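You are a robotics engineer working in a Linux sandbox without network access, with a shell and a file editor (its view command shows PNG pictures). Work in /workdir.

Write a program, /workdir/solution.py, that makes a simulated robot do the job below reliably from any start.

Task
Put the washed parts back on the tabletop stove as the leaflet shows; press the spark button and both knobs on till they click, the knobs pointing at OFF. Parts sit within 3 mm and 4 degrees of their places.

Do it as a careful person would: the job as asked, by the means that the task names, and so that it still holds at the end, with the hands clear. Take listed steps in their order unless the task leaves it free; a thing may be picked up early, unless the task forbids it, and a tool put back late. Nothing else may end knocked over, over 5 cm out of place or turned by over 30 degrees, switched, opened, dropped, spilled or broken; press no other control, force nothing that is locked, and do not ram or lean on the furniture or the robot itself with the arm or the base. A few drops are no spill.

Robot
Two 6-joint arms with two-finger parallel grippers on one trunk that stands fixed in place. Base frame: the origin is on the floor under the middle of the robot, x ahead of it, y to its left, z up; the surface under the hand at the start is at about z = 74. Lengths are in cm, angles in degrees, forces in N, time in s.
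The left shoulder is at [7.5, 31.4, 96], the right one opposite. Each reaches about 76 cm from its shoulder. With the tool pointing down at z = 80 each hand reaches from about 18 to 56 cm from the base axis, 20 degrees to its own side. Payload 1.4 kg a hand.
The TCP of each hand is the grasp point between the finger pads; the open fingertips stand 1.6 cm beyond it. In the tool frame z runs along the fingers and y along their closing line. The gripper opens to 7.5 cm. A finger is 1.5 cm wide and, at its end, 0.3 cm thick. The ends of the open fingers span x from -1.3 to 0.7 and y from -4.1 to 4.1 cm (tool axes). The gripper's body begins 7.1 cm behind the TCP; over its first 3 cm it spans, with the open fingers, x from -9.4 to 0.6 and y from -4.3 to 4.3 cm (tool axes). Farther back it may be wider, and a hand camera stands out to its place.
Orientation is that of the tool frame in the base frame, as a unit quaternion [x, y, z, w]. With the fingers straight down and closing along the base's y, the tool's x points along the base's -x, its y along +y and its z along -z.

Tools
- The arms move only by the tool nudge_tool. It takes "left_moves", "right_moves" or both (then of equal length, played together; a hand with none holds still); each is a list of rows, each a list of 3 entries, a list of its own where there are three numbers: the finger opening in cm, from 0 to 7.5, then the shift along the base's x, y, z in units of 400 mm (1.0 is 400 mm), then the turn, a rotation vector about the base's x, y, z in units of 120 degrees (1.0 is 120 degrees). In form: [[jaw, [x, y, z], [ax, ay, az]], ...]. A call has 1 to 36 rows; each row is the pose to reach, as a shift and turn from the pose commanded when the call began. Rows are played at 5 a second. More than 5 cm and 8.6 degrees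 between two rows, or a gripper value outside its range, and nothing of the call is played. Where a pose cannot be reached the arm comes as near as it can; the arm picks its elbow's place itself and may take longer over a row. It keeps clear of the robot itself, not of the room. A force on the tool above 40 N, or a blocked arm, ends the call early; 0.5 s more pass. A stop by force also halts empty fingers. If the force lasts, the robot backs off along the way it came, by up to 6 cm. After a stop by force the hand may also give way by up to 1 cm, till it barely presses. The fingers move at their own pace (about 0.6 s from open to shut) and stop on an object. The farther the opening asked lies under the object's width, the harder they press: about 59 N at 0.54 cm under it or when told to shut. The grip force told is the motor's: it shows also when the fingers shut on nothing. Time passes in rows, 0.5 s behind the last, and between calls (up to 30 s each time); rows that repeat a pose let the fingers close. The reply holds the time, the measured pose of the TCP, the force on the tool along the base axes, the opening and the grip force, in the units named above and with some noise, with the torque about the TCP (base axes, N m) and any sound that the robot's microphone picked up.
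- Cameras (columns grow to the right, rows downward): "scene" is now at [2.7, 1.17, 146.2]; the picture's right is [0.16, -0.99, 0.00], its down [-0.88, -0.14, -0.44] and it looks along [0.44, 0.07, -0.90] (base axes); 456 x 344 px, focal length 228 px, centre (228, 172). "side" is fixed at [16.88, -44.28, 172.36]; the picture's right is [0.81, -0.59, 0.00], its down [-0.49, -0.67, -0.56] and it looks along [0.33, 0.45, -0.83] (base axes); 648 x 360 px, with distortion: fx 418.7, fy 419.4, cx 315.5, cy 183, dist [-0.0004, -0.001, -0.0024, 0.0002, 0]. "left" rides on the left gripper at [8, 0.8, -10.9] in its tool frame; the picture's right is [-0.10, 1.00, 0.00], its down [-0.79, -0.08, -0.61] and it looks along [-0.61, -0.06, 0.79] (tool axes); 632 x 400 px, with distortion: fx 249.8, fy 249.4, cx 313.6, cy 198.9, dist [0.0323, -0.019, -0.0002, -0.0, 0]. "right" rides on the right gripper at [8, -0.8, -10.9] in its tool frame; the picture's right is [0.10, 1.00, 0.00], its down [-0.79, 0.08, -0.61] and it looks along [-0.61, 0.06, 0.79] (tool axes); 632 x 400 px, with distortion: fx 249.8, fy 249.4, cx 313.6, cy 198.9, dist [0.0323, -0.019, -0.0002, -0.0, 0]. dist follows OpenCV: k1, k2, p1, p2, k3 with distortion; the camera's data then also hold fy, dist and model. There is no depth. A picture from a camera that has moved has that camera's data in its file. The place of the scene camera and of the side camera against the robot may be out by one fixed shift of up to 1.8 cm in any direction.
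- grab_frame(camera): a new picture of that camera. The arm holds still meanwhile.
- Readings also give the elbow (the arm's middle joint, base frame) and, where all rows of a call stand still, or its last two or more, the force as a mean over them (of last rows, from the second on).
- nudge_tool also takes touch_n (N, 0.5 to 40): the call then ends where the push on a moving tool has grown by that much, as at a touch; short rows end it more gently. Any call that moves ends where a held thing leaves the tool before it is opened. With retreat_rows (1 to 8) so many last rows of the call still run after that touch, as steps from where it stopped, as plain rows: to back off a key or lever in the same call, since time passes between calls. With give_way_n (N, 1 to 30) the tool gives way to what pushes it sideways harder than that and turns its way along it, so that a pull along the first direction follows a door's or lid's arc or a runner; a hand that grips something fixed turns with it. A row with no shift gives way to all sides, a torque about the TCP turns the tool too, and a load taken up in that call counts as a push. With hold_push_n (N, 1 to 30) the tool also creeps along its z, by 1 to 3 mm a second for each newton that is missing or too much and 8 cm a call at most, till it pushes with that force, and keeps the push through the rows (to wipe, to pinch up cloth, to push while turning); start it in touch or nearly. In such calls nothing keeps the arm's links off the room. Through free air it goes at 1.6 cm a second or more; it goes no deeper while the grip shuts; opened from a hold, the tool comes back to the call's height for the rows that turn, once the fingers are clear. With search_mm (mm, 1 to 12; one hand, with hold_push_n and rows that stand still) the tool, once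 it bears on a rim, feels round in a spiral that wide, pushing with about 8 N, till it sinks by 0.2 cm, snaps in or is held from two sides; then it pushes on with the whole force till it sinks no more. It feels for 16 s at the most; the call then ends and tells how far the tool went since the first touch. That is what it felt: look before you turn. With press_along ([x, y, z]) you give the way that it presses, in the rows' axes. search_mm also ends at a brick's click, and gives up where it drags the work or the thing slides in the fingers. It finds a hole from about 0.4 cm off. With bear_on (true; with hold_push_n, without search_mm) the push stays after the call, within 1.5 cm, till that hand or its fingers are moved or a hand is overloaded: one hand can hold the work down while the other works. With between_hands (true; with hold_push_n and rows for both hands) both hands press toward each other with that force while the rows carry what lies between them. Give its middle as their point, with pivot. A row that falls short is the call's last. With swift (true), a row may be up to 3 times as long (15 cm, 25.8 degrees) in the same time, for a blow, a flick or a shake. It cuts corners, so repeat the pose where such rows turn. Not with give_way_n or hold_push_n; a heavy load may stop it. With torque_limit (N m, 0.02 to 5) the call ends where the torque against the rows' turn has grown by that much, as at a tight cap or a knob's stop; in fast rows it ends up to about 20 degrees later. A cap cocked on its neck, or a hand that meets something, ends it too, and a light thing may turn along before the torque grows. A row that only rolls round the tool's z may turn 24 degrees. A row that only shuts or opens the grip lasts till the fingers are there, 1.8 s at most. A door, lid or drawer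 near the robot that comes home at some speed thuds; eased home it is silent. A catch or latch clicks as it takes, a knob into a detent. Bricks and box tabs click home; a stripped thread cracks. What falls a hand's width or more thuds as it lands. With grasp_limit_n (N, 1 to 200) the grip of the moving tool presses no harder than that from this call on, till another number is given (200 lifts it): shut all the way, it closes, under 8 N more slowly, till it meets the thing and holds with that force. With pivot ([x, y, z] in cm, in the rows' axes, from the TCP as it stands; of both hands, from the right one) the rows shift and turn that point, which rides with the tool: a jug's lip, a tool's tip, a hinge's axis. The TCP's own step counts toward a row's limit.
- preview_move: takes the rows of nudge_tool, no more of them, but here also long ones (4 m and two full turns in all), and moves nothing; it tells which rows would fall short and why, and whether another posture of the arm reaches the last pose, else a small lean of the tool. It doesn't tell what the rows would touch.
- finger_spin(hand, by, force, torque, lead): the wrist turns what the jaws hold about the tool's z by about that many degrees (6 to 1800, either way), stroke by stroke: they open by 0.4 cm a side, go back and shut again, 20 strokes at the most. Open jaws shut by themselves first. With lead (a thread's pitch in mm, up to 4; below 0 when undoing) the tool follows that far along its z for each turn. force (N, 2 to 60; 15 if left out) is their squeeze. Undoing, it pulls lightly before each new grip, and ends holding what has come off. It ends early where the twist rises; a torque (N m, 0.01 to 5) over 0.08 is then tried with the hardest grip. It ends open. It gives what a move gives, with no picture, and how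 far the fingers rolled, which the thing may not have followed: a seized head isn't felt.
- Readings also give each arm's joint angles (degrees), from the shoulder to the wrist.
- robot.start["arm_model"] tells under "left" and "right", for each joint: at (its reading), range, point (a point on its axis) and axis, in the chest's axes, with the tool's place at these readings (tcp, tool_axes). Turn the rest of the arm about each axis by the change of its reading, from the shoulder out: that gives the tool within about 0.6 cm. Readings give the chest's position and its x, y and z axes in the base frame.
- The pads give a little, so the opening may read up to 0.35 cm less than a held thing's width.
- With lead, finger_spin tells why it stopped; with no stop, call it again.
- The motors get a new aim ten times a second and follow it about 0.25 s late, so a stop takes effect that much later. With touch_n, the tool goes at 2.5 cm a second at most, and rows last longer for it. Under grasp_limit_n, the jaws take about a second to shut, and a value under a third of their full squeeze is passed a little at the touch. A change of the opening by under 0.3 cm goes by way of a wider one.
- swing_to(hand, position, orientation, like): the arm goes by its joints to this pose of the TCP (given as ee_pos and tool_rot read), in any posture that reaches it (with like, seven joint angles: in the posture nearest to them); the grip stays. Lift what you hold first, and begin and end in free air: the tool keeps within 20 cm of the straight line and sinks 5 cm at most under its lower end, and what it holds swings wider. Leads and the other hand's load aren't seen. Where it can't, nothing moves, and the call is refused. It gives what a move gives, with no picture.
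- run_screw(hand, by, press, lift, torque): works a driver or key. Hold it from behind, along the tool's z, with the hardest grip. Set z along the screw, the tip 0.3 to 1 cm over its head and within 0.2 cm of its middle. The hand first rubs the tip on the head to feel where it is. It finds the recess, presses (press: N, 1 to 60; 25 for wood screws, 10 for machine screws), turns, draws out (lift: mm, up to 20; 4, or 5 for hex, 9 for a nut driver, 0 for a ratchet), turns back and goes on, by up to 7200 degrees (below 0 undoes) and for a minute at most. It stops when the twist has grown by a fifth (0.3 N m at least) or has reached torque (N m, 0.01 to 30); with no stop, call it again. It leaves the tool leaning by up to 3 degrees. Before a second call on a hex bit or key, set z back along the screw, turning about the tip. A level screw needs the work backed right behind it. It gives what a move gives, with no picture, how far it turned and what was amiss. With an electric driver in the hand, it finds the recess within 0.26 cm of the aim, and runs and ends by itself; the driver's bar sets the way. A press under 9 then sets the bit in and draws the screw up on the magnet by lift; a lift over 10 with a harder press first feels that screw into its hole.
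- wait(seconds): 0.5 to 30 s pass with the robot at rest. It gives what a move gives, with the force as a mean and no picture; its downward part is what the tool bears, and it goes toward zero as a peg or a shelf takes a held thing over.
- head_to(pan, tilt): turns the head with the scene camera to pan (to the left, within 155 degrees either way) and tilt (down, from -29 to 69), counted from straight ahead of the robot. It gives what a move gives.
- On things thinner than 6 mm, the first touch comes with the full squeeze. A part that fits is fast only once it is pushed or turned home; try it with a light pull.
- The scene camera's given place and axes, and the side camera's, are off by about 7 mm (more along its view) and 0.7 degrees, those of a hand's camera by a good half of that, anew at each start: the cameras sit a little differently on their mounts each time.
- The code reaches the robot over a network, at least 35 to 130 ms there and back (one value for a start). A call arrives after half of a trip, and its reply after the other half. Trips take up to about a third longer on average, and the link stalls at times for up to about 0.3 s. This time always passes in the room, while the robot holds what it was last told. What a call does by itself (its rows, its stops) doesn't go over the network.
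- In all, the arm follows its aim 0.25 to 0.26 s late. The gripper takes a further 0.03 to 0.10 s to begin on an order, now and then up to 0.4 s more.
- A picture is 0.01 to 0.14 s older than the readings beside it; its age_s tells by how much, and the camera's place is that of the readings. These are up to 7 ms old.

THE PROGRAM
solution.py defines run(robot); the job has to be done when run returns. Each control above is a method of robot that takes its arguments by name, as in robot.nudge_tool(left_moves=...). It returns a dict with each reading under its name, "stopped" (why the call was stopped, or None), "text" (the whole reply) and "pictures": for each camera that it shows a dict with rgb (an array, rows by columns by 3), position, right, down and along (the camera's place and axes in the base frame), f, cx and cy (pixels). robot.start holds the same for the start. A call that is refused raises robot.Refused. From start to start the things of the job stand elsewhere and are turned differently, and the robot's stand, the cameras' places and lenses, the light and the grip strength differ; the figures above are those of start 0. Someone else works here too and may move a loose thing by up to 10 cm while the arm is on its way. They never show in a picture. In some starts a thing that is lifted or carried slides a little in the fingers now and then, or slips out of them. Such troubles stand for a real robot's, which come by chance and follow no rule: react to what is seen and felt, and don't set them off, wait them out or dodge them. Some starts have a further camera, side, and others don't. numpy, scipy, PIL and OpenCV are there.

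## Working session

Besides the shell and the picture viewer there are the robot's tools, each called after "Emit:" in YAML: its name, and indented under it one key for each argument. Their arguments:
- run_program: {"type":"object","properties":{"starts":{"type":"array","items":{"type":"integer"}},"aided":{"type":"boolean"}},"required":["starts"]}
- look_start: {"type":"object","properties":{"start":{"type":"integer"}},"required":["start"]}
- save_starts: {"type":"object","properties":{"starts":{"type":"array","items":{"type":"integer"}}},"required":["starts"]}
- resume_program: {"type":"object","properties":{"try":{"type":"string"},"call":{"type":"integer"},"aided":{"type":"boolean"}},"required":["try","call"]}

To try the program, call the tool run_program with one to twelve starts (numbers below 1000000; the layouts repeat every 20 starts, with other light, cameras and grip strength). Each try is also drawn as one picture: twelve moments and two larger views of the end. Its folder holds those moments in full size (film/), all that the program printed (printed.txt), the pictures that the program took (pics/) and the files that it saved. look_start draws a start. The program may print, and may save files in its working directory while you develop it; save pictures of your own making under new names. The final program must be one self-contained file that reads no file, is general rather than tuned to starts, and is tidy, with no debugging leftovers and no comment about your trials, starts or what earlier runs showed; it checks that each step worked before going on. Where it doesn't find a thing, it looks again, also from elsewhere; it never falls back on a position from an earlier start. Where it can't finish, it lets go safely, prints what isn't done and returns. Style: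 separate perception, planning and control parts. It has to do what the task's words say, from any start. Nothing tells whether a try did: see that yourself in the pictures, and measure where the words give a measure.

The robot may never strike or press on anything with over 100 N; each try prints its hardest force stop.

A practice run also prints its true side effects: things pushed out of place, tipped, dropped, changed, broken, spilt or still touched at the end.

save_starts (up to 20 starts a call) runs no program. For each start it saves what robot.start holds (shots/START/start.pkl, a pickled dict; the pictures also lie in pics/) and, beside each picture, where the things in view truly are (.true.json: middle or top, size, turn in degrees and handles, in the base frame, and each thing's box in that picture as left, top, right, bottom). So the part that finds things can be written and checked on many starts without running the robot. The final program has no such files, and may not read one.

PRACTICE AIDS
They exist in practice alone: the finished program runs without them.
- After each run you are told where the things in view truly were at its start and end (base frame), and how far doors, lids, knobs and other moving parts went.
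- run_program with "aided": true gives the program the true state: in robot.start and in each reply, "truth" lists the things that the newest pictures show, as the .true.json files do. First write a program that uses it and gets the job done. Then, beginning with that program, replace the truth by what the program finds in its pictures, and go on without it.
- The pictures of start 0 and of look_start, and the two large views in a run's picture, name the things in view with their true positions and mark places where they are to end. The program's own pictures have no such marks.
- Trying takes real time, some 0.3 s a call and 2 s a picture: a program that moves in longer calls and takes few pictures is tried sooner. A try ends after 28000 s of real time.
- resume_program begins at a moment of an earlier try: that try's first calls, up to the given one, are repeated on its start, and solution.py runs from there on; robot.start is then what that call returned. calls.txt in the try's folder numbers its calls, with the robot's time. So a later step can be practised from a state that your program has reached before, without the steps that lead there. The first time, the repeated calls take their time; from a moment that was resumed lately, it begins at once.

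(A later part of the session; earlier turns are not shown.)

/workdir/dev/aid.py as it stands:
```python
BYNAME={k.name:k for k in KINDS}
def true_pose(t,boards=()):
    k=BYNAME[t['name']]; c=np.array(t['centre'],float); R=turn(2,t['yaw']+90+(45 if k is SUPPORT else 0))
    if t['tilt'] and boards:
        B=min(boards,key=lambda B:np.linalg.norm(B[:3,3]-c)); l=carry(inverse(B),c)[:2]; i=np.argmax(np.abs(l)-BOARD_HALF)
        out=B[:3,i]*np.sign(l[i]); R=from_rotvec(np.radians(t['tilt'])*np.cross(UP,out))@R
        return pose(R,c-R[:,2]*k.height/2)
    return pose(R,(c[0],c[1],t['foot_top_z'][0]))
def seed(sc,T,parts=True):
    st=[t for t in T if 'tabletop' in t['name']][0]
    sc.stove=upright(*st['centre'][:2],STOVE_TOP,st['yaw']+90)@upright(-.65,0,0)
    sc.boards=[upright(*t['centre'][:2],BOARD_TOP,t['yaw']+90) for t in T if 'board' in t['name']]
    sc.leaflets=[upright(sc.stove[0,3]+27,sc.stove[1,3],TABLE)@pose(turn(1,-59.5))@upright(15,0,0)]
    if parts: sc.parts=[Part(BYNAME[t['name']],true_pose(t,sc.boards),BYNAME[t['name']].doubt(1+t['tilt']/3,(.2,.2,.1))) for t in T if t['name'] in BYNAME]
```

```bash
cd /workdir && cat dev/seg.sh dev/pic.py dev/sf.py dev/s44.py dev/rec.py; sh dev/seg.sh 018_start60 110 175 | cut -c1-220
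```

```text
awk -v a=$2 -v b=$3 '{if(match($0,/(pic|call) [0-9]+/)){split(substr($0,RSTART,RLENGTH),x," ");k=x[2]+0} if(k>=a&&k<=b)print}' /workdir/runs/$1/dev.txt | sed 's/stopped: stopped in row \([0-9]*\).*the force on the tool changed by as much as.*heard/TOUCH \1/; s/stopped: None heard None//; s/, .press_along.: .0, 0, -1.//' | awk '/^   pic /{if(p)print p; p=$1" "$2" "$4" "$6; if($NF=="DISAGREE")p=p" DIS"; next} /^     trk/{sub(/^ +trk/,""); print p" |"$0; p=""; next} {if(p)print p; p=""; print}' | cut -c1-175
import sys,pickle,cv2,numpy as np
run=sys.argv[1]; L=pickle.load(open(f'runs/{run}/log.pkl','rb'))
ims=[]
for k in map(int,sys.argv[2:]):
    for c,p in L[k]['pictures'].items():
        im=cv2.imdecode(p['rgb'],1)[...,::-1].copy(); im=cv2.resize(im,(632,400)); cv2.putText(im,str(k),(5,20),0,0.7,(0,0,255),2); ims.append(im)
        print(k,c,np.round(p['position'],1),np.round(p['along'],2))
while len(ims)%2 and len(ims)>1: ims.append(ims[0]*0)
cv2.imwrite('v/a.png',np.vstack([np.hstack(ims[i:i+2]) for i in range(0,len(ims),2)]))
"""show fits: run k k k ..."""
exec(open('/workdir/dev/ba.py').read()); exec(open('/workdir/dev/aid.py').read())
def view_of(d):
    n=d['note']; v=View(d['pictures'][n['hand']]); v.camera=n['camera']; v.screens=[(gripper_shape(n['hand'],n['width']),inverse(n['mount']))]; return v
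if __name__=='__main__':
    ims=[];lab=[];LL={}; S=int(os.environ.get('S',400))
    for a in sys.argv[1:]:
        if '_' in a: L=load(a); continue
        d=L[int(a)]; v=view_of(d); n=d['note']
        if not n['fits'] or os.environ.get('FULL'):
            ims.append(draw(v,[(STOVE,n['stove'])]+[(BYNAME[a].shape,T) for a,T,_ in n['things']],1)); lab.append(a); continue
        f=n['fits'][-1]; K=BYNAME[f[0]]; T=f[4]; dist=carry(inverse(v.camera),T[:3,3])[2]; r=max(K.radius*1.5,3)*250/dist
        ims.append(cv2.resize(draw(v,[(K.shape,T)],S/2/r,crop=(carry(T,[0,0,K.height/2]),r),gamma=.85),(S,S))); lab.append('%s %.2f'%(a,f[5]))
    mont(ims,min(len(ims),1300//ims[0].shape[1]),'v/a.png',lab)
exec(open('/workdir/dev/ba.py').read()); exec(open('/workdir/dev/aid.py').read())
import pickle,time
def load_view(L,k):
    n=L[k]['note']; p=dict(L[k]['pictures'][n['hand']]); p['rgb']=cv2.imdecode(p['rgb'],1)
    v=View(p); v.camera=n['camera']; v.screens=[(gripper_shape(n['hand'],n['width']),inverse(n['mount']))]
    sc=Scene(); sc.stove,sc.boards,sc.leaflets=n['stove'],n['boards'],n['leaflets']
    for name,T,pl in n['things']:
        K=BYNAME[name]; P=Part(K,T,K.doubt(1,.1),1.4)
        if pl: P.place=min([q for q in PLACES if q.kind is K],key=lambda q:gap_between(sc.goal(q),T))
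        sc.parts.append(P)
    return v,sc,n
if __name__=='__main__':
  L=pickle.load(open('runs/016_start44/log.pkl','rb'))
  for k in (296,298,312,330,332,334,336):
    v,sc,n=load_view(L,k); sc.approached=PLACES[9]; K=SUPPORT
    guess,cov=raised(sc.goal(sc.approached),.4),K.doubt(10,(1,1,.5))
    f=search_pose(v,[(K.shape,pose())],guess,cov,sc.landmarks())
    others=sc.landmarks()
    face=v.colour(carry(f.pose,circle(*K.paint.face)),others); gr=v.colour(carry(f.pose,circle(K.radius+1.2,0)),others)
    print(k,'%.2f/%d'%(f.support,f.seen),f.pose[:3,3],'%.1f %.1f'%(lean_of(f.pose),yaw_of(f.pose)),has_colour(v,K,f.pose,others),face[1:]/face[:-1],face.mean()/gr.mean(),[ (p.merit) for p in fit_parts(v,K,f.pose,cov,others)])


import pickle,time,traceback,builtins
OUT=open('dev.txt','w',buffering=1)
def say(*a): builtins.print(*a,file=OUT)
def print(*a): builtins.print('[%d]'%len(REC.log),*a); say('!!!!',*a)
class Rec:
    def __init__(s,r):
        s.r=r; s.start=r.start; s.Refused=r.Refused; s.log=[]; s.seen=None; s.add('start',{},r.start)
    def add(s,name,kw,rep):
        d=dict(rep); d['tag']=name; d['kw']=kw
        d['pictures']={c:{k:(cv2.imencode('.png',v)[1] if k=='rgb' else v) for k,v in p.items()} for c,p in (rep.get('pictures') or {}).items()}
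        s.log.append(d); s.last=rep; s.t=rep.get('t',getattr(s,'t',0))
        if name=='grab_frame': s.seen=rep.get('truth')
        if name=='nudge_tool':
            h='left' if 'left_moves' in kw else 'right'; g={k:v for k,v in kw.items() if 'moves' not in k}
            if g or rep['stopped'] or rep.get('heard'): say('   call',len(s.log)-1,h,g,'F',rep[h+'_wrist_force'],'w',rep[h+'_grip_width'],'stopped:',str(rep['stopped'])[:75],'heard',rep.get('heard'))
    def __getattr__(s,name):
        def f(**kw):
            t=time.time(); rep=getattr(s.r,name)(**kw); s.add(name,kw,rep); s.log[-1]['wall']=(t,time.time(),time.process_time()); return rep
        return f
    def save(s): pickle.dump(s.log,open('log.pkl','wb'))
def fmt(d): return '[%4.1f %4.1f %4.1f |%5.2f %5.2f %5.2f]'%(*np.degrees(d[:3]),*d[3:])
def spy(cls,name,show):
    f=getattr(cls,name) if cls else globals()[name]
    def g(*a,**k):
        st=show(*a,**k); next(st); r=f(*a,**k)
        try: st.send(r)
        except StopIteration: pass
        return r
    if cls: setattr(cls,name,g)
    else: globals()[name]=g
_search=search_pose; FITS=[]
def search_pose(*a,**k):
    FITS.append(_search(*a,**k)); del FITS[:-3]; return FITS[-1]
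def tru(part):
    c=[t for t in (REC.seen or []) if t['name']==part.kind.name]
    if not c: return ''
    t=min(c,key=lambda t:np.linalg.norm(np.array(t['centre'])-part.pose[:3,3])); return 'TRUE %s y%s t%s z%s'%(t['centre'][:2],t['yaw'],t['tilt'],t['foot_top_z'][0])
def _loc(hand,view,scene,*a,**k):
    t=hand.tool; r=yield; f=FITS[-1]
    REC.log[-1]['note']=dict(hand=hand.name,camera=view.camera,mount=hand.mount,width=hand.width,stove=scene.stove,boards=scene.boards,leaflets=scene.leaflets,fits=[],things=[(p.kind.name,p.pose,bool(p.place)) for p in scene.parts],tool=hand.tool,hold=hand.hold if hand.part else None)
    say('   pic %d t%.0f %s loc %.2f/%d'%(len(REC.log)-1,REC.t,hand.name[0],f.support,f.seen),fmt(displacement(hand.tool,t)),'' if r else 'DISAGREE' if f.seen>300 else 'no stove')
def _trk(scene,part,view,*a,**k):
    t=part.pose; c=part.covariance; FITS.clear(); r=yield; f,g=FITS[0],FITS[-1]
    REC.log[-1].get('note',{}).get('fits',[]).append((part.kind.name,t,c,a,part.pose,f.support,g.support,g.pose))
    say('     trk %s %.2f,%.2f/%d'%(part.kind.name[-9:],f.support,g.support,f.seen),fmt(displacement(part.pose,t)),'at %.2f %.2f %.2f l%.1f y%.1f'%(*part.pose[:3,3],lean_of(part.pose),yaw_of(part.pose)),tru(part),'' if r else 'NOT THERE')
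def _cal(hand,picture):
    t=hand.mount; r=yield
    say('   calib',hand.name,'sup %.2f'%FITS[-1].support,fmt(displacement(hand.mount,t)))
def _adm(scene,p):
    yield
    if p in scene.parts: say('     admit %s m%.2f at %.1f %.1f %.1f l%.0f'%(p.kind.name,p.merit,*p.pose[:3,3],lean_of(p.pose)),tru(p))
def _plan(scene,hands,part,place):
    m=yield
    say('==',place.name,m.hand.name,'cost %.1f lean %.0f'%(m.cost,180-lean_of(m.pick)),'twist %.0f'%yaw_of(m.turn),'from',part.pose[:3,3].round(1),'direct' if m.place else m.goal[:3,3].round(1))
def _drag(scene,hands,part):
    r=yield
    T=r[1]; say('== DRAG',r[0].name,r[3].round(1),'lean %.0f slack %.2f'%(180-lean_of(T),Posture(r[0].name,r[0].error.reading_for(T)).slack))
def _swung(hand,view,scene):
    r=yield
    say('     SWUNG?',r,[round(f.support,2) for f in FITS])
def _trav(d,hand,end):
    yield
    if stride(hand.tool,end)>0.9: say('   travel miss',fmt(displacement(hand.tool,end)),'slack %.2f'%Posture(hand.name,hand.error.reading).slack)
def _mis(part,goal):
    r=yield
    say('     misfit %.2f %.2f %.1f'%r)
def _lose(s,part,pts,r):
    say('   LOSE',part.kind.name,part.pose[:3,3].round(1),r); yield
def _jaw(s,hand,o):
    yield
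    say('   jaws',o,'->',hand.width)
spy(None,'plan_drag',_drag); spy(Hand,'find_swung',_swung); spy(Driver,'travel',_trav); spy(Hand,'locate',_loc); spy(Scene,'track',_trk); spy(Hand,'calibrate',_cal); spy(Scene,'admit',_adm); spy(None,'plan_move',_plan); spy(None,'misfit',_mis); spy(Lookout,'lose',_lose); spy(Driver,'set_jaws',_jaw)
_run=run
def run(robot):
    global REC
    REC=Rec(robot)
    try: _run(REC)
    except Exception: print(traceback.format_exc()[-500:])
    finally: REC.save()
pic 110 l 0.81/2381 | rner head 0.84,0.84/538 [-0.0  0.1 -0.0 |-0.03  0.00  0.01] at 46.79 22.62 81.43 l0.3 y-9.8 TRUE [47.2, 22.0] y-112.0 t0 z81.4 
     misfit 0.07 0.02 0.3
   jaws 7.3999999999999995 -> 7.42
pic 113 l 0.83/2731 | rner head 0.88,0.88/602 [-0.0  0.0 -0.0 | 0.08  0.02 -0.02] at 46.79 22.63 81.39 l0.0 y-9.9 TRUE [47.2, 22.0] y-112.0 t0 z81.4 
     misfit 0.08 -0.02 0.0
== right small burner head right cost 5.7 lean 36 twist 10 from [ 64.3 -13.   74.6] [ 42.2 -10.8  74.6]
pic 117 r 0.95/8 | rner head 0.81,0.81/376 [-0.4  0.5  0.1 |-0.24  0.04 -0.12] at 64.08 -12.93 74.44 l12.5 y0.0 TRUE [64.4, -13.6] y126.0 t13 z73.8 
pic 119 r 0.00/0 | rner head 0.87,0.87/348 [ 0.0  0.0 -0.0 | 0.02  0.04  0.10] at 64.10 -12.89 74.54 l12.5 y0.0 TRUE [64.4, -13.6] y126.0 t13 z73.8 
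   call 120 right {'touch_n': 10} F [2.4, 0.3, 0.0] w 6.12 
pic 121 r 0.00/0 | rner head 0.88,0.88/335 [-0.0  0.1  0.0 |-0.02  0.01  0.05] at 64.08 -12.88 74.58 l12.7 y0.0 TRUE [64.4, -13.6] y126.0 t13 z73.8 
   jaws 0.0 -> 4.18
pic 124 r 0.00/0 | rner head 0.92,0.92/291 [ 0.5  0.2 -0.1 | 0.02  0.10  0.01] at 63.89 -12.80 76.71 l13.1 y10.0 TRUE [64.2, -13.6] y127.0 t13 z75.8 
pic 126 r 0.79/1012 | rner head 0.82,0.84/295 [-0.0  0.1 -0.0 |-0.05 -0.07 -0.00] at 41.96 -11.21 76.49 l1.2 y39.5 TRUE [42.3, -11.7] y157.0 t0 z76.5 
   call 127 right {'touch_n': 8} F [0.0, -1.0, 1.9] w 4.18 
   jaws 6.1 -> 6.09
pic 130 r 0.77/1226 | rner head 0.80,0.80/419 [-0.6  0.2  0.0 | 0.15 -0.05  0.15] at 42.30 -10.84 74.75 l0.6 y40.0 TRUE [42.6, -11.2] y158.0 t0 z74.6 
== right small burner head left cost 1.5 lean 20 twist -110 from [ 42.3 -10.8  74.7] direct
pic 134 l 0.94/484 | rner head 0.81,0.81/389 [ 0.5  0.0 -0.0 |-0.10  0.09 -0.22] at 42.21 -10.75 74.53 l0.2 y40.0 TRUE [42.6, -11.2] y158.0 t0 z74.6 
pic 136 l 0.97/424 | rner head 0.75,0.75/314 [ 0.1 -0.0 -0.0 | 0.03 -0.03 -0.04] at 42.24 -10.78 74.48 l0.1 y40.0 TRUE [42.6, -11.2] y158.0 t0 z74.6 
   call 137 left {'touch_n': 10} F [0.2, -0.1, -0.7] w 6.13 
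pic 138 l 0.83/360 | rner head 0.42,0.41/183 [ 0.0  0.0  0.0 | 0.00  0.00  0.00] at 42.24 -10.78 74.48 l0.1 y40.0 TRUE [42.6, -11.2] y158.0 t0 z74.6 NOT THERE
   LOSE small burner head [ 42.2 -10.8  74.5] 11
!!!! the small burner head is not where it was; trying again
pic 141 l 0.86/1794
     admit small burner head m1.30 at 42.3 -10.7 74.6 l0 TRUE [42.6, -11.2] y158.0 t0 z74.6
== right small burner head left cost 1.5 lean 20 twist -70 from [ 42.3 -10.7  74.6] direct
pic 143 l 0.94/456 | rner head 0.82,0.82/427 [ 0.2  0.2  0.0 |-0.03 -0.02 -0.07] at 42.24 -10.72 74.51 l0.4 y0.0 TRUE [42.6, -11.2] y158.0 t0 z74.6 
pic 145 l 0.94/428 | rner head 0.74,0.74/320 [ 0.0 -0.1 -0.0 | 0.01 -0.02  0.01] at 42.25 -10.75 74.52 l0.3 y-0.0 TRUE [42.6, -11.2] y158.0 t0 z74.6 
   call 146 left {'touch_n': 10} F [-0.5, -0.6, -0.7] w 6.1 
pic 147 l 0.85/360 | rner head 0.36,0.42/183 [ 0.0  0.0  0.0 | 0.00  0.00  0.00] at 42.25 -10.75 74.52 l0.3 y-0.0 TRUE [42.6, -11.2] y158.0 t0 z74.6 NOT THERE
   LOSE small burner head [ 42.2 -10.7  74.5] 11
!!!! the small burner head is not where it was; trying again
pic 150 l 0.87/1811
     admit small burner head m1.28 at 42.3 -10.7 74.6 l0 TRUE [42.6, -11.2] y158.0 t0 z74.6
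   LOSE small burner head [ 42.3 -10.7  74.6] 4
pic 152 l 0.85/759
     admit small burner head m1.38 at 42.3 -10.7 74.5 l0 TRUE [42.6, -11.2] y158.0 t0 z74.6
== right small burner head left cost 1.5 lean 20 twist -70 from [ 42.3 -10.7  74.5] direct
pic 154 l 0.93/444 | rner head 0.82,0.82/406 [ 0.1 -0.1 -0.0 |-0.01 -0.03 -0.03] at 42.27 -10.75 74.48 l0.2 y-0.0 TRUE [42.6, -11.2] y158.0 t0 z74.6 
   LOSE stove knob [ 28.7 -17.2  74.4] 11
pic 156 l 0.97/432 | rner head 0.76,0.76/313 [ 0.1 -0.1 -0.0 | 0.02 -0.03 -0.00] at 42.29 -10.79 74.48 l0.2 y-0.0 TRUE [42.6, -11.2] y158.0 t0 z74.6 
   call 157 left {'touch_n': 10} F [-2.0, 2.2, 0.2] w 6.1 
pic 158 l 0.84/368 | rner head 0.45,0.43/189 [ 0.0  0.0  0.0 | 0.00  0.00  0.00] at 42.29 -10.79 74.48 l0.2 y-0.0 TRUE [42.6, -11.2] y158.0 t0 z74.6 NOT THERE
   LOSE small burner head [ 42.3 -10.8  74.5] 11
!!!! the small burner head is not where it was; trying again
pic 163 r 0.83/1704
     admit small burner head m1.38 at 42.3 -10.7 74.6 l0 TRUE [42.6, -11.2] y158.0 t0 z74.6
     admit stove knob m1.47 at 28.8 -17.2 74.5 l0 TRUE [29.1, -17.6] y-71.0 t0 z74.6
== right small burner head left cost 1.5 lean 20 twist -70 from [ 42.3 -10.7  74.6] direct
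pic 167 l 0.96/476 | rner head 0.82,0.82/390 [ 0.2 -0.0 -0.0 |-0.03 -0.03 -0.12] at 42.26 -10.75 74.46 l0.2 y-0.0 TRUE [42.6, -11.2] y158.0 t0 z74.6 
pic 169 l 0.97/424 | rner head 0.76,0.76/319 [ 0.1 -0.1 -0.0 | 0.02 -0.03 -0.00] at 42.27 -10.78 74.46 l0.2 y-0.0 TRUE [42.6, -11.2] y158.0 t0 z74.6 
   call 170 left {'touch_n': 10} F [-0.3, 0.6, -0.1] w 6.1 
pic 171 l 0.84/356 | rner head 0.40,0.40/181 [ 0.0  0.0  0.0 | 0.00  0.00  0.00] at 42.27 -10.78 74.46 l0.2 y-0.0 TRUE [42.6, -11.2] y158.0 t0 z74.6 NOT THERE
   LOSE small burner head [ 42.3 -10.8  74.5] 11
!!!! the small burner head is not where it was; trying again
pic 174 l 0.87/1820
     admit small burner head m1.28 at 42.3 -10.7 74.6 l0 TRUE [42.6, -11.2] y158.0 t0 z74.6
   LOSE small burner head [ 42.3 -10.7  74.6] 4
```

```bash
cd /workdir && python dev/sf.py 018_start60 134 136 138 145 147 158
```

```text
(no output)
```

View /workdir/v/a.png

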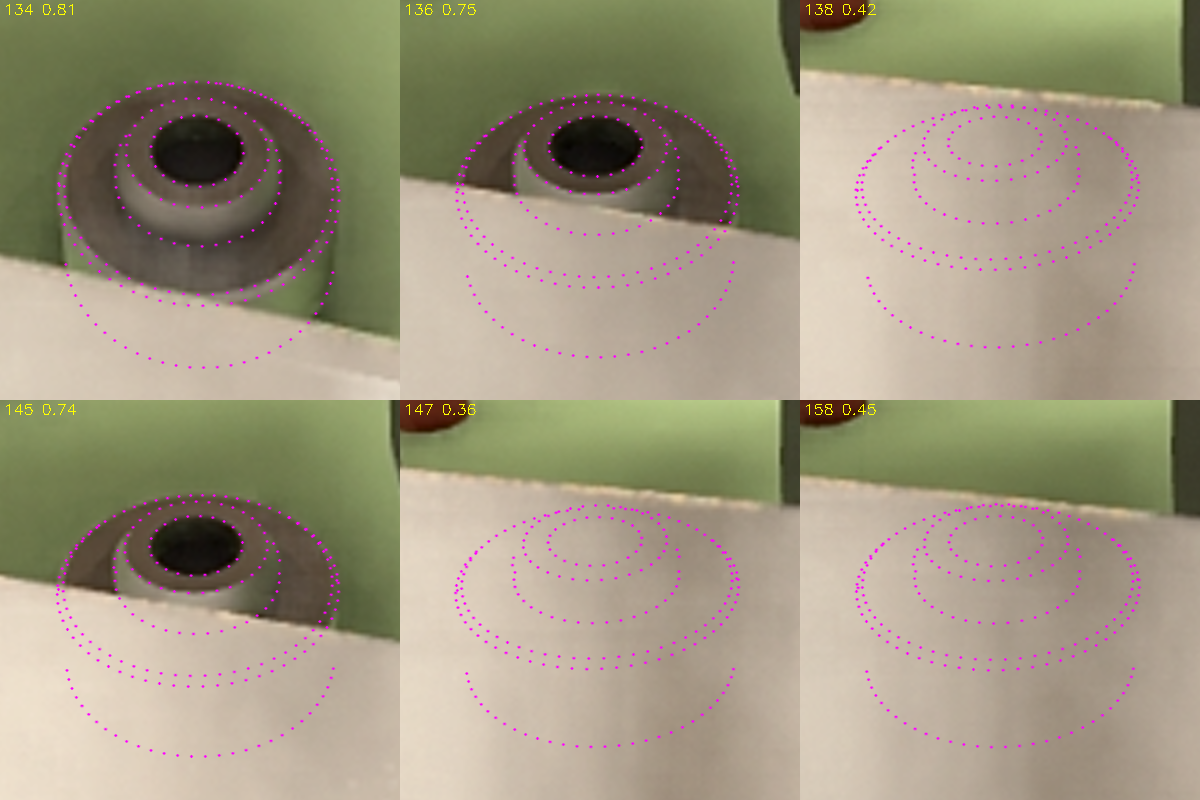

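```bash
cd /workdir && cat src/e_vision.py src/c_models.py
```

```text
# ======================================================================================
# Perception: pictures, and fitting shapes to their edges
# ======================================================================================

class View:
    """A picture with its lens, the camera's best known pose and what hides things in it."""

    def __init__(self, picture):
        self.picture, self.rgb = picture, picture['rgb']
        self.height, self.width = self.rgb.shape[:2]
        self.focal = np.array([picture['f'], picture.get('fy', picture['f'])])
        self.centre = np.array([picture['cx'], picture['cy']])
        self.distortion = np.array(picture.get('dist', np.zeros(5)), float)
        axes = np.c_[picture['right'], picture['down'], picture['along']]
        self.stated = pose(Rotation.from_matrix(axes).as_matrix(), picture['position'])
        self.camera = self.stated
        self.screens = []    # (shape, pose in the camera's frame): the gripper

    @cached_property
    def light(self):
        """The picture in linear light, in which blur leaves an edge in its place."""
        return (255 * np.linspace(0, 1, 256) ** 2.2).astype(np.float32)[self.rgb]

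    def greenness(self):
        """The same view in grey, light where green outweighs red."""
        red, green, _ = cv2.split(cv2.GaussianBlur(self.rgb.astype(np.float32), (0, 0), 0.6))
        grey = np.clip(120 + 500 * (green - red) / (green + red + 40), 90, 160).astype(np.uint8)
        view = View({**self.picture, 'rgb': np.dstack([grey] * 3)})
        view.camera, view.screens = self.camera, self.screens
        return view

    def pixels(self, points):
        """Pixels of points given in the camera's frame."""
        xy = points[..., :2] / np.maximum(points[..., 2:], 0.5)
        k1, k2, p1, p2, _ = self.distortion
        x, y = xy[..., 0], xy[..., 1]
        r2 = np.minimum(x * x + y * y, 2.6)
        gain = 1 + r2 * (k1 + k2 * r2)
        bent = np.stack([x * gain + 2 * p1 * x * y + p2 * (r2 + 2 * x * x),
                         y * gain + 2 * p2 * x * y + p1 * (r2 + 2 * y * y)], -1)
        return bent * self.focal + self.centre

    def project(self, points):
        return self.pixels(carry(inverse(self.camera), points))

    def inside(self, pixels, border=3):
        return ((pixels > border) & (pixels < [self.width - 1 - border, self.height - 1 - border])).all(-1)

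    def sample(self, pixels):
        maps = pixels.astype(np.float32).reshape(len(pixels), -1, 2)
        values = cv2.remap(self.light, maps, None, cv2.INTER_CUBIC, borderMode=cv2.BORDER_REPLICATE)
        return np.maximum(values, 0).reshape(pixels.shape[:-1] + (3,))

    def open_to(self, points, others=()):
        """Which points (camera frame) are in the picture and hidden by nothing."""
        free = self.inside(self.pixels(points)) & (points[:, 2] > 1)
        for shape, T in [*self.screens, *others]:
            if free.any():
                back = inverse(T)
                free[free] = ~shape.blocks(carry(back, points[free]), back[:3, 3])
        return free

    def colour(self, points, others=()):
        """The median colour at these points (base frame); not a number if most of them are hidden."""
        to_camera = inverse(self.camera)
        points = carry(to_camera, points)
        free = self.open_to(points, [(shape, to_camera @ T) for shape, T in others])
        if free.mean() < 0.4:
            return np.full(3, np.nan)
        return np.median((self.sample(self.pixels(points[free])) / 255) ** (1 / 2.2), axis=0) + 0.03

    def edges_of(self, shape, T, others=()):
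        """Visible edges of a shape at pose T in the camera's frame."""
        edges = shape.facing(inverse(T)[:3, 3])
        return edges.only(self.open_to(carry(T, edges.points), others))

    def trace(self, edges, T):
        """Pixels of edge points, outward normals there, and pixels of edge for each point."""
        points = carry(T, edges.points)
        pixels = self.pixels(points)
        along = (self.pixels(points + 0.01 * edges.tangent @ T[:3, :3].T) - pixels) / 0.01
        out = self.pixels(points + 0.01 * edges.outward @ T[:3, :3].T) - pixels
        normal = unit(along)[:, ::-1] * [1, -1]
        normal *= np.where((normal * out).sum(1) < 0, -1, 1)[:, None]
        return pixels, normal, np.linalg.norm(along, axis=1) * edges.length

    def contrast(self, pixels, normal, tone, offsets):
        """Edge strength at evenly spaced offsets along the normals: absolute and relative."""
        step = offsets[1] - offsets[0]
        half = max(1, round(0.7 / step))
        wide = np.r_[offsets[0] + step * np.arange(-half, 0), offsets,
                     offsets[-1] + step * np.arange(1, half + 1)]
        line = pixels[:, None] + wide[:, None] * normal[:, None]
        aside = 1.2 * (normal[:, ::-1] * [1, -1])[:, None]
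        colour = (self.sample(line) + self.sample(line + aside) + self.sample(line - aside)) / 3
        change = (colour[:, 2 * half:] - colour[:, :-2 * half]) / (2 * half * step)
        grey = change.mean(2)
        hue = change - grey[..., None]
        strength = np.sqrt(np.where(grey * tone[:, None] > 0, 0.25 * grey, grey) ** 2 + 2 * dot(hue, hue))
        return strength, strength / (2.2 * (colour[:, half:-half].mean(2) + 3.5))

    def match(self, pixels, normal, tone, reach):
        """Offset of the picture's edge from each point along its normal, and its clarity.

        A slope that goes on for 3 pixels on both sides is the border of a shadow and doesn't count.
        """
        step = 0.5 if reach < 5 else 1.0
        far, wide = round(3 / step), np.arange(-reach - 3, reach + 3 + step / 2, step)
        strength, relative = self.contrast(pixels, normal, tone, wide)
        offsets = wide[far:-far]
        far_before, before, here, after, far_after = (strength[:, far + i:len(wide) - far + i]
                                                      for i in (-far, -1, 0, 1, far))
        sharpness = np.clip((0.7 - np.minimum(far_before, far_after) / (here + 1e-6)) / 0.3, 0, 1)
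        clarity = np.where((here >= before) & (here > after), sharpness * clearness(relative[:, far:-far]), 0)
        merit = clarity * here ** 0.3 * np.exp(-0.7 * (offsets / reach) ** 2)
        at = np.arange(len(pixels)), merit.argmax(1)
        bend = np.minimum(before[at] - 2 * here[at] + after[at], -1e-6)
        fine = np.clip(0.5 * (before[at] - after[at]) / bend, -0.5, 0.5)
        return offsets[at[1]] + step * fine, clarity[at]

    @cached_property
    def edge_map(self):
        """For each pixel: its edge as a doubled angle, scaled by clearness, and the grey slope."""
        smooth = cv2.GaussianBlur(self.rgb.astype(np.float32), (0, 0), 1.2)
        gx, gy = (cv2.Sobel(smooth, -1, *order) / 8 for order in ((1, 0), (0, 1)))
        grey_x, grey_y = gx.mean(2), gy.mean(2)
        gx, gy = (np.dstack([grey, 1.4 * (g - grey[..., None])]) for g, grey in ((gx, grey_x), (gy, grey_y)))
        doubled = np.dstack([dot(gx, gx) - dot(gy, gy), 2 * dot(gx, gy)])
        relative = np.linalg.norm(doubled, axis=2) ** 0.5 / (smooth.mean(2) + 30)
        return np.dstack([unit(doubled) * clearness(1.3 * relative)[..., None], grey_x, grey_y]).astype(np.float32)

    def agreement(self, pixels, normal, tone):
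        """From 0 to 1: how well the picture bears out edges at these pixels (trials x points)."""
        found = cv2.remap(self.edge_map, pixels.astype(np.float32), None, cv2.INTER_NEAREST)
        nx, ny = normal.T.astype(np.float32)
        aligned = np.maximum(found[..., 0] * (nx * nx - ny * ny) + found[..., 1] * (2 * nx * ny), 0)
        return np.where((found[..., 2] * nx + found[..., 3] * ny) * tone > 0, 0.2 * aligned, aligned)

    def find_mark(self, T, mark, others=()):
        """The middle of a printed mark (x, y, half sizes) on the plane z = 0 of frame T."""
        x, y, half_x, half_y = mark
        xs, ys = np.meshgrid(x + np.linspace(-half_x, half_x, 24), y + np.linspace(-half_y, half_y, 56),
                             indexing='ij')
        grid = carry(T, np.stack([xs, ys, np.zeros_like(xs)], -1))
        if not self.open_to(grid[[0, 12, -1]][:, [0, 14, 28, 42, -1]].reshape(-1, 3), others).all():
            return None
        patch = self.sample(self.pixels(grid))[..., 1]
        paper = np.linspace(patch[:2].mean(0), patch[-2:].mean(0), 24)
        ink = np.clip(1 - patch / (paper + 1), 0, 1)
        if ink.max() < 0.22 or ink[:, [0, -1]].max() > 0.35 * ink.max():
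            return None
        ink = np.clip(ink - 0.1 * ink.max(), 0, None)
        return self.pixels((grid * ink[..., None]).sum((0, 1)) / ink.sum())


def clearness(relative):
    """From 0 for grain to 1 for a plain edge."""
    return relative ** 2 / (relative ** 2 + 0.03 ** 2)


@dataclass
class Fit:
    pose: np.ndarray          # of the shape, in the base frame
    covariance: np.ndarray    # of that pose, as for displaced()
    information: np.ndarray   # what the picture alone tells about it
    support: float            # share of the visible edges that the picture bears out
    seen: float               # pixels of visible edge


def fit_pose(view, bodies, guess, sigma, reaches=(6, 4, 2.5, 2, 2), others=(), start=None):
    """Fit rigidly joined bodies [(shape, pose in the joint frame)] to the picture.

    `guess` is the expected pose of the joint frame, `sigma` its spread (or covariance), and
    `others` are further (shape, pose) in the base frame that may stand in the way.
    """
    prior = np.linalg.inv(sigma) if np.ndim(sigma) == 2 else np.diag(np.asarray(sigma) ** -2.0)
    to_camera = inverse(view.camera)
    screens = [(shape, to_camera @ T) for shape, T in others]
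    T = guess if start is None else start
    information, support, seen = np.zeros((6, 6)), 0.0, 0.0
    for reach in reaches:
        rows = measure_edges(view, bodies, to_camera @ T, screens, reach)
        if rows is None:
            return Fit(T, np.linalg.inv(prior), np.zeros((6, 6)), 0.0, 0.0)
        points, normal, target, weight, clarity = rows
        for _ in range(3):
            world = carry(T, points)
            pixels = view.project(world)
            miss = ((target - pixels) * normal).sum(1)
            slope = np.stack([((view.project(world + 0.01 * axis) - pixels) * normal).sum(1) / 0.01
                              for axis in np.eye(3)], 1)
            J = np.c_[np.cross(world - T[:3, 3], slope), slope]
            inlier = 1 / (1 + (miss / max(0.6, 0.35 * reach)) ** 2) ** 2
            w = weight * clarity * inlier / 0.5 ** 2
            information = J.T @ (J * w[:, None])
            T = displaced(T, np.linalg.solve(information + prior,
                                             J.T @ (w * miss) - prior @ displacement(T, guess)))
        seen = 8 * weight.sum()
        support = (weight * clarity / (1 + (miss / 1.2) ** 4)).sum() / weight.sum()
    return Fit(T, np.linalg.inv(information + prior), information, float(support), float(seen))


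def measure_edges(view, bodies, T, screens, reach):
    """Where the picture shows the bodies' edges and marks; T and screens in the camera's frame."""
    placed = [(shape, T @ local) for shape, local in bodies]
    rows = []
    for i, (shape, local) in enumerate(bodies):
        others = placed[:i] + placed[i + 1:] + screens
        edges = view.edges_of(shape, placed[i][1], others)
        if len(edges.points):
            pixels, normal, extent = view.trace(edges, placed[i][1])
            offset, clarity = view.match(pixels, normal, edges.tone, reach)
            rows.append((carry(local, edges.points), normal, pixels + offset[:, None] * normal,
                         edges.weight * np.minimum(extent / 8, 1), clarity))
        for mark in shape.marks if reach < 5 else ():
            found = view.find_mark(placed[i][1], mark, others)
            if found is not None:
                rows.append((carry(local, [[*mark[:2], 0]] * 2), np.eye(2), np.array([found] * 2),
                             np.full(2, 3.0), np.ones(2)))
    return [np.concatenate(column) for column in zip(*rows)] if rows else None


def outline_of(view, bodies, T, others, count):
    """Some visible edge points of bodies at T: in their joint frame, with normals and tones."""
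    to_camera = inverse(view.camera)
    placed = [(shape, to_camera @ T @ local) for shape, local in bodies]
    screens = [(shape, to_camera @ where) for shape, where in others]
    rows = []
    for i, (shape, local) in enumerate(bodies):
        edges = view.edges_of(shape, placed[i][1], placed[:i] + placed[i + 1:] + screens)
        _, normal, extent = view.trace(edges, placed[i][1])
        rows.append((carry(local, edges.points), normal, edges.tone, edges.weight * extent))
    points, normal, tone, weight = (np.concatenate(column) for column in zip(*rows))
    if weight.sum() < 12:
        return None
    chosen = np.searchsorted(np.cumsum(weight), (np.arange(count) + 0.5) / count * weight.sum())
    return points[chosen], normal[chosen], tone[chosen]


def search_pose(view, bodies, guess, sigma, others=(), tries=3):
    """Like fit_pose(), for a guess that may be out by many pixels."""
    covariance = sigma if np.ndim(sigma) == 2 else np.diag(np.asarray(sigma) ** 2)
    outline = outline_of(view, bodies, guess, others, 120)
    if outline is None:
        return fit_pose(view, bodies, guess, covariance, others=others)
    points, normal, tone = outline
    random = np.random.default_rng(0)
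    root, to_camera = np.linalg.cholesky(covariance), inverse(view.camera)

    def rate(draws):
        steps = draws @ root.T
        turns = to_camera[:3, :3] @ Rotation.from_rotvec(steps[:, :3]).as_matrix() @ guess[:3, :3]
        seen = points @ turns.transpose(0, 2, 1) + carry(to_camera, guess[:3, 3] + steps[:, 3:])[:, None]
        pixels = view.pixels(seen.astype(np.float32))
        return view.agreement(pixels, normal, tone).mean(1) - 0.004 * dot(draws, draws), pixels

    draws = 1.3 * random.normal(size=(3000, 6))
    for width in (0.4, 0.15):
        best = draws[np.argsort(-rate(draws)[0])[:30]]
        draws = np.vstack([best, np.repeat(best, 40, 0) + width * random.normal(size=(1200, 6))])
    merit, pixels = rate(draws)
    fits = []
    while len(fits) < tries and merit.max() > 0 and not any(fit.support > 0.85 for fit in fits):
        i = merit.argmax()
        merit[np.linalg.norm(pixels - pixels[i], axis=2).mean(1) < 3] = 0
        fits.append(fit_pose(view, bodies, guess, covariance, (6, 4, 2.5, 2, 2), others,
                             displaced(guess, root @ draws[i])))
    fits.append(fit_pose(view, bodies, guess, covariance, others=others))
    return max(fits, key=lambda fit: fit.support * min(fit.seen / 30, 1))
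# ======================================================================================
# Models of the gripper, the stove and its parts
# ======================================================================================

TABLE, BOARD_TOP, STOVE_TOP = 74.0, 74.6, 80.6
STOVE_HALF, BOARD_HALF = np.array([13.0, 19.0]), np.array([17.5, 13.5])
BURNER_X, STEM_X, SIDE_Y = 3.97, -8.84, 9.51    # on the stove's top: x to its back, y to its left
FULL_OPENING = 7.5


def box(xs, ys, zs):
    return [(x, y, z) for x in xs for y in ys for z in zs]


def pointing(yaw, tilt=0.0):
    """Tool rotation: fingers down, camera behind them as seen along yaw, leaning on by tilt."""
    return turn(2, yaw) @ turn(1, 180.0 - tilt)


def gripper_shape(hand, opening):
    """The fingers' outline and the solids of the whole gripper, in the tool's frame."""
    shape = Shape(tone=-1, spacing=0.3)
    plate_side = 1 if hand == 'left' else -1
    for side in (1, -1):
        def at(*corners):
            return np.array(corners) * [1, side, 1] + [0, side * opening / 2, 0]

        tip, knee, root, pad, heel, back, top = at(
            (0.615, 0.293, 1.6), (0.652, 0.753, -1.143), (0.65, 2.13, -4.4), (0.615, 0.0, 1.6),
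            (-0.478, 0.0, 1.63), (-1.763, 0.0, 0.218), (-4.975, 0.215, -3.372))
        inner, front = [0, -side, 0], [1, 0, 0]
        shape.line(tip, knee, front, [-1, side, 0]).line(knee, root, front, [-1, side, 0])
        shape.line(pad, tip, front, UP, spacing=0.1).line(pad, heel, inner, UP, spacing=0.2)
        shape.line(heel, back, inner, [-1, 0, 1]).line(back, top, inner, [-1, 0, 1])
        waist = [(0.64, 0.0, -1.13), (0.64, 0.75, -1.13), (-2.93, 0.08, -1.13), (-2.93, 0.75, -1.13)]
        end = [(0.61, 0.0, 1.6), (0.61, 0.28, 1.6), (-0.47, 0.0, 1.62), (-0.47, 0.28, 1.62),
               (-1.73, 0.0, 0.19), (-1.73, 0.5, 0.19)]
        base = [(0.66, 2.55, -5.3), (0.66, 2.6, -7.2), (0.66, 0.1, -7.2), (-8.4, 0.45, -7.2),
                (-8.4, 2.6, -7.2), (-6.7, 2.55, -5.3)]
        shape.solids += [Block(at(*end, *waist), 0.08), Block(at(*waist, *base), 0.12)]
        if side == plate_side:
            shape.solids.append(Block(at(*box((-9.4, 0.7), (-3.4, 2.8), (-8.4, -6.2)))))
    shape.solids.append(Block(box((-9.4, 0.7), (-4.5, 4.5), (-18.0, -7.0))))
    return shape


def finger_outline(hand, opening):
    shape = gripper_shape(hand, opening)
    shape.solids = []
    return shape


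@lru_cache(None)
def gripper_cloud(hand, opening, spacing=1.0):
    """Points on the gripper and its camera, with the room that each of them should keep."""
    lens = pose(turn(1, -37.5), (8.0, 0.8 if hand == 'left' else -0.8, -10.9))
    camera = Block(carry(lens, box((-1.1, 1.1), (-1.6, 1.6), (-2.2, 0.0))))
    stalk = Block(box((0.0, 8.0), (-0.4, 0.4), (-12.4, -11.6)))
    points = np.vstack([solid.surface(spacing) for solid in [*gripper_shape(hand, opening).solids, camera, stalk]])
    points = points[points[:, 2] > -14]
    return points, 0.12 + 0.035 * (1.6 - points[:, 2])


def stove_shape():
    shape = Shape(tone=-1)
    (half_x, half_y), seat = STOVE_HALF, 0.81
    for side, jet in ((1, 1.005), (-1, 0.703)):
        x, y = side * half_x, side * half_y
        shape.line([x, 1 - half_y, 0], [x, half_y - 1, 0], UP, [side, 0, 0], 0.89, 1.0, tone=1, crease=0)
        shape.line([1 - half_x, y, 0], [half_x - 1, y, 0], UP, [0, side, 0], 0.89, 1.0, tone=1, crease=0)
        y = side * SIDE_Y
        shape.lathe([(0, 0, 0), (3, 0, 1), (3, 0.46, 0), (2.79, seat, 0), (0, seat, 0)], (BURNER_X, y))
        shape.lathe([(0, seat, 0), (jet, seat, 1), (jet, 1.7, 0), (jet - 0.17, 2.07, 0), (0, 2.07, 0)],
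                    (BURNER_X, y))
        shape.marks += [(-5.13, y + 0.085, 0.72, 1.9), (-6.183, y, 0.6, 0.9),    # OFF and its arrow
                        (-8.82, y + 3.426, 0.9, 1.2), (-11.879, y, 0.7, 1.4)]    # HI and LO
    for y in (-SIDE_Y, 0, SIDE_Y):
        shape.lathe([(0, 0, 0), (0.4, 0, 1), (0.4, 0.915, 0), (0.21, 1.215, 0), (0, 1.215, 0)], (STEM_X, y))
    shape.marks.append((-11.314, 0.061, 0.8, 2.5))    # SPARK
    bevelled = [box((dx - half_x, half_x - dx), (dy - half_y, half_y - dy), (TABLE - STOVE_TOP, -dz))
                for dx, dy, dz in 0.52 * (1 - np.eye(3))]
    shape.solids.append(Block(np.vstack(bevelled), -0.4))
    return shape


def sheet_shape(half_x, half_y, thickness):
    """A flat rectangle whose face is the plane z = 0."""
    shape = Shape(tone=1, spacing=1.0)
    for side in (1, -1):
        x, y = side * half_x, side * half_y
        shape.line([x, -half_y, 0], [x, half_y, 0], UP, [side, 0, 0])
        shape.line([-half_x, y, 0], [half_x, y, 0], UP, [0, side, 0])
    shape.solids.append(Block(box((-half_x, half_x), (-half_y, half_y), (-thickness, 0)), -0.05))
    return shape


def pan_shape():
    return Shape(spacing=0.4).lathe([(3.116, 0, 1), (7.14, 0, 1), (7.206, 1.409, 0.5), (6.912, 1.409, 0.5),
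                                     (6.7, 0.31, 0), (3.116, 0.31, 0.3)])


def head_shape(radius, boss, bore):
    return Shape(spacing=0.2).lathe([
        (0, 0, 0), (radius, 0, 1), (radius, 1.425, 0.3), (radius - 0.1, 1.523, 0.3), (boss, 1.523, 0.5),
        (boss, 1.79, 0), (boss - 0.19, 2.126, 0.5), (bore, 2.126, 1), (bore, 1.7, 0), (0, 1.7, 0)])


def ring_shape(radius, bore):
    return Shape(spacing=0.2).lathe([(bore, 0, 1), (radius, 0, 1), (radius, 1.28, 0), (bore, 1.28, 0.5)])


def cap_shape(radius):
    return Shape(tone=-1, spacing=0.2).lathe([
        (0, 0, 0), (radius - 1.1, 0, 0), (radius - 1.0, 0.56, 0), (radius, 0.56, 1), (radius, 1.19, 0),
        (0.6 * radius, 1.32, 0), (0, 1.4, 0)])


def support_foot():
    return Shape(tone=-1, spacing=0.4).lathe([(5.974, 0, 0), (6.752, 0, 0), (6.752, 0.548, 0), (5.974, 0.548, 0)])


def support_shape():
    shape = support_foot()
    for yaw in (0, 90, 180, 270):
        frame = upright(0, 0, 0, yaw)
        shape.prism([(6.032, 0.35), (6.68, 0.35), (6.684, 4.22), (5.815, 4.22)], 0.557, frame, crease=0)
        shape.prism([(3.992, 4.023), (6.687, 4.023), (6.687, 5.067), (6.438, 5.345), (3.326, 5.345),
                     (3.326, 4.688)], 0.569, frame, crease=0)
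    return shape


def knob_foot():
    return Shape(tone=-1, spacing=0.2).lathe([(0, 0, 0), (1.905, 0, 1), (1.905, 1.08, 0), (1.705, 1.33, 0),
                                              (0, 1.33, 0)])


def knob_shape():
    """The knob, with its white pointer along x."""
    shape = knob_foot()
    shape.prism([(-1.688, 1.03), (1.688, 1.03), (1.688, 2.774), (-1.688, 2.774)], 1.179, np.eye(4), 0.354,
                crease=0)
    pointer = [(0.212, -0.158, 2.774), (1.561, -0.158, 2.774), (1.561, 0.158, 2.774), (0.212, 0.158, 2.774)]
    for i in range(4):
        shape.line(pointer[i - 1], pointer[i], UP, UP, spacing=0.15)
    return shape


def button_shape():
    return Shape(spacing=0.15).lathe([(0, 0, 0), (1.097, 0, 1), (1.097, 1.773, 0), (0.899, 1.971, 0),
                                      (0, 1.971, 0)])


GREY = [(0.76, 1.08), (0.78, 1.08)]    # ranges of green to red, and of blue to green
BRASS = [(0.55, 1.02), (0.0, 0.76)]
RED = [(0.0, 0.55), (0.0, 2.0)]


@dataclass
class Paint:
    """The colours by which a part is told from others of a like outline."""
    colour: list
    face: tuple                   # radius and height of a circle that has this colour
    shade: float = np.inf         # its greatest brightness against the ground around
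    spot: tuple = (0, 0, 0)       # a telling point
    contrast: tuple = None        # the range of that point's brightness against the face


@dataclass(eq=False)
class Kind:
    """A kind of part. Its frame has its origin in the middle of its foot."""
    name: str
    shape: Shape
    paint: Paint
    radius: float
    height: float
    width: float          # of what the fingers pinch
    tips: tuple           # heights for the fingertips, the best first
    pinches: tuple = ((0, 0, 0, 0),)    # heading, x, y, and the change of x with the tool's lean
    period: int = 0       # the turn that brings it onto itself; 0 if it is round
    foot: Shape = None    # the round portion of a part that is not round
    twists: tuple = (0,)  # turns by which the closing fingers can bring it round

    @property
    def opening(self):
        return min(self.width + 1.8, FULL_OPENING)

    def doubt(self, turn_deg, shift_cm):
        """A covariance of the part's pose; a round part needs none about its own axis."""
        return np.diag(spread((turn_deg, turn_deg, min(2 * turn_deg, 6) if self.period else 0.01), shift_cm) ** 2)

    def turns(self, twists=(0,)):
        """The turns that bring it onto itself, each with each of the twists."""
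        return np.array([upright(0, 0, 0, yaw + twist) for yaw in range(0, 360, self.period or 10) for twist in twists])

    @cached_property
    def grips(self):
        """Poses of the tool in the part's frame, and what each costs for being shallow or short.

        At the end of the arm's reach a disc may be pinched short of its middle.
        """
        rows = []
        for tilt in (*range(-20, 45, 5), 45, 47.5, 50, 52.5, 55, 60, 65):
            sine = np.sin(np.radians(tilt))
            shorts = (0, 0.7, 1.3) if self.width > 4 and 40 <= tilt <= 55 else (0,)
            for heading, x, y, slide in self.pinches:
                R = pointing(heading, tilt)
                contact = R @ [0.5 * sine, 0, 1.6]
                lowest = min(R[2] @ [0.615, 0, 1.6], R[2] @ [-0.478, 0, 1.63])
                rows += [(pose(R, (x + slide * sine - short - contact[0], y - contact[1], tip - lowest)),
                          2 * (tip - self.tips[0]) + 1.5 * short ** 2) for tip in self.tips for short in shorts]
        return [np.array(column) for column in zip(*rows)]


STOVE = stove_shape()
BOARD = sheet_shape(*BOARD_HALF, BOARD_TOP - TABLE)
LEAFLET = sheet_shape(15.0, 21.5, 0.3)

PAN = Kind('drip pan', pan_shape(), Paint(GREY, (5.0, 0.31)),
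           7.21, 1.41, 0.3, (0.5, 0.75), ((0, 0, 7.05, 0), (0, 0, -7.05, 0)))
LARGE_HEAD = Kind('large burner head', head_shape(2.815, 1.924, 1.009),
                  Paint(GREY, (2.3, 1.52), spot=(0, 0, 1.9), contrast=(0, 0.68)),
                  2.82, 2.13, 5.6, (0.4, 0.6, 0.8))
SMALL_HEAD = Kind('small burner head', head_shape(2.165, 1.268, 0.705),
                  Paint(GREY, (1.65, 1.52), spot=(0, 0, 2.0), contrast=(0, 0.68)),
                  2.17, 2.13, 4.3, (0.4, 0.6, 0.8))
LARGE_RING = Kind('large flame ring', ring_shape(2.88, 1.965), Paint(BRASS, (2.35, 1.3)),
                  2.88, 1.3, 5.8, (0.25, 0.5, 0.75))
SMALL_RING = Kind('small flame ring', ring_shape(2.247, 1.324), Paint(BRASS, (1.75, 1.3)),
                  2.25, 1.3, 4.5, (0.25, 0.5, 0.75))
LARGE_CAP = Kind('large burner cap', cap_shape(2.911), Paint(GREY, (1.9, 1.3), 0.72, (0, 0, 1.4), (0.75, 1.7)),
                 2.91, 1.4, 5.8, (0.55, 0.75))
SMALL_CAP = Kind('small burner cap', cap_shape(2.25), Paint(GREY, (1.4, 1.3), 0.72, (0, 0, 1.4), (0.75, 1.7)),
                 2.25, 1.4, 4.5, (0.55, 0.75))
SUPPORT = Kind('pan support', support_shape(), Paint(GREY, (6.36, 0.55), 0.85),
               6.75, 5.35, 0.57, (3.3,), ((180, 5.2, 0, -1.2), (0, 4.6, 0, 1.2)), 90, support_foot())
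KNOB = Kind('stove knob', knob_shape(), Paint(GREY, (1.35, 1.33), 1.05, (0.9, 0, 2.77), (1.45, np.inf)),
            1.9, 2.77, 1.18, (1.65,), ((0, 0, 0, 0), (180, 0, 0, 0)), 360, knob_foot(), twists=(0, -12, 12, -22, 22))
BUTTON = Kind('spark button', button_shape(), Paint(RED, (0.5, 1.97)), 1.1, 1.97, 2.2, (0.7,))
KINDS = (PAN, SUPPORT, LARGE_HEAD, SMALL_HEAD, LARGE_RING, SMALL_RING, LARGE_CAP, SMALL_CAP, KNOB, BUTTON)


@dataclass(eq=False)
class Place:
    """Where a part belongs on the stove."""
    name: str
    kind: Kind
    local: np.ndarray
    depth: float          # how far the part goes down over what receives it
    stop: float           # how far short of that it may stop while it is held
    clicks: bool = False


def leaflet_places():
    """The places in the leaflet's order; the large burner is the left one."""
    sides = (('left', SIDE_Y), ('right', -SIDE_Y))
    layers = [((PAN, PAN), 0.0, 0, 0.81, 0.3), ((LARGE_HEAD, SMALL_HEAD), 0.81, 0, 1.26, 0.35),
              ((LARGE_RING, SMALL_RING), 2.34, 0, 0.7, 0.3), ((LARGE_CAP, SMALL_CAP), 3.08, 0, 0.6, 0.4),
              ((SUPPORT, SUPPORT), 0.3, 45, 1.1, 0.35)]
    places = [Place(f'{side} {kind.name}', kind, upright(BURNER_X, y, z, yaw), depth, stop)
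              for kinds, z, yaw, depth, stop in layers for kind, (side, y) in zip(kinds, sides)]
    places += [Place(f'{side} {KNOB.name}', KNOB, upright(STEM_X, y, 0.03), 1.2, 0.7, True) for side, y in sides]
    return places + [Place(BUTTON.name, BUTTON, upright(STEM_X, 0, 0.03), 1.2, 0.7, True)]


PLACES = leaflet_places()
```

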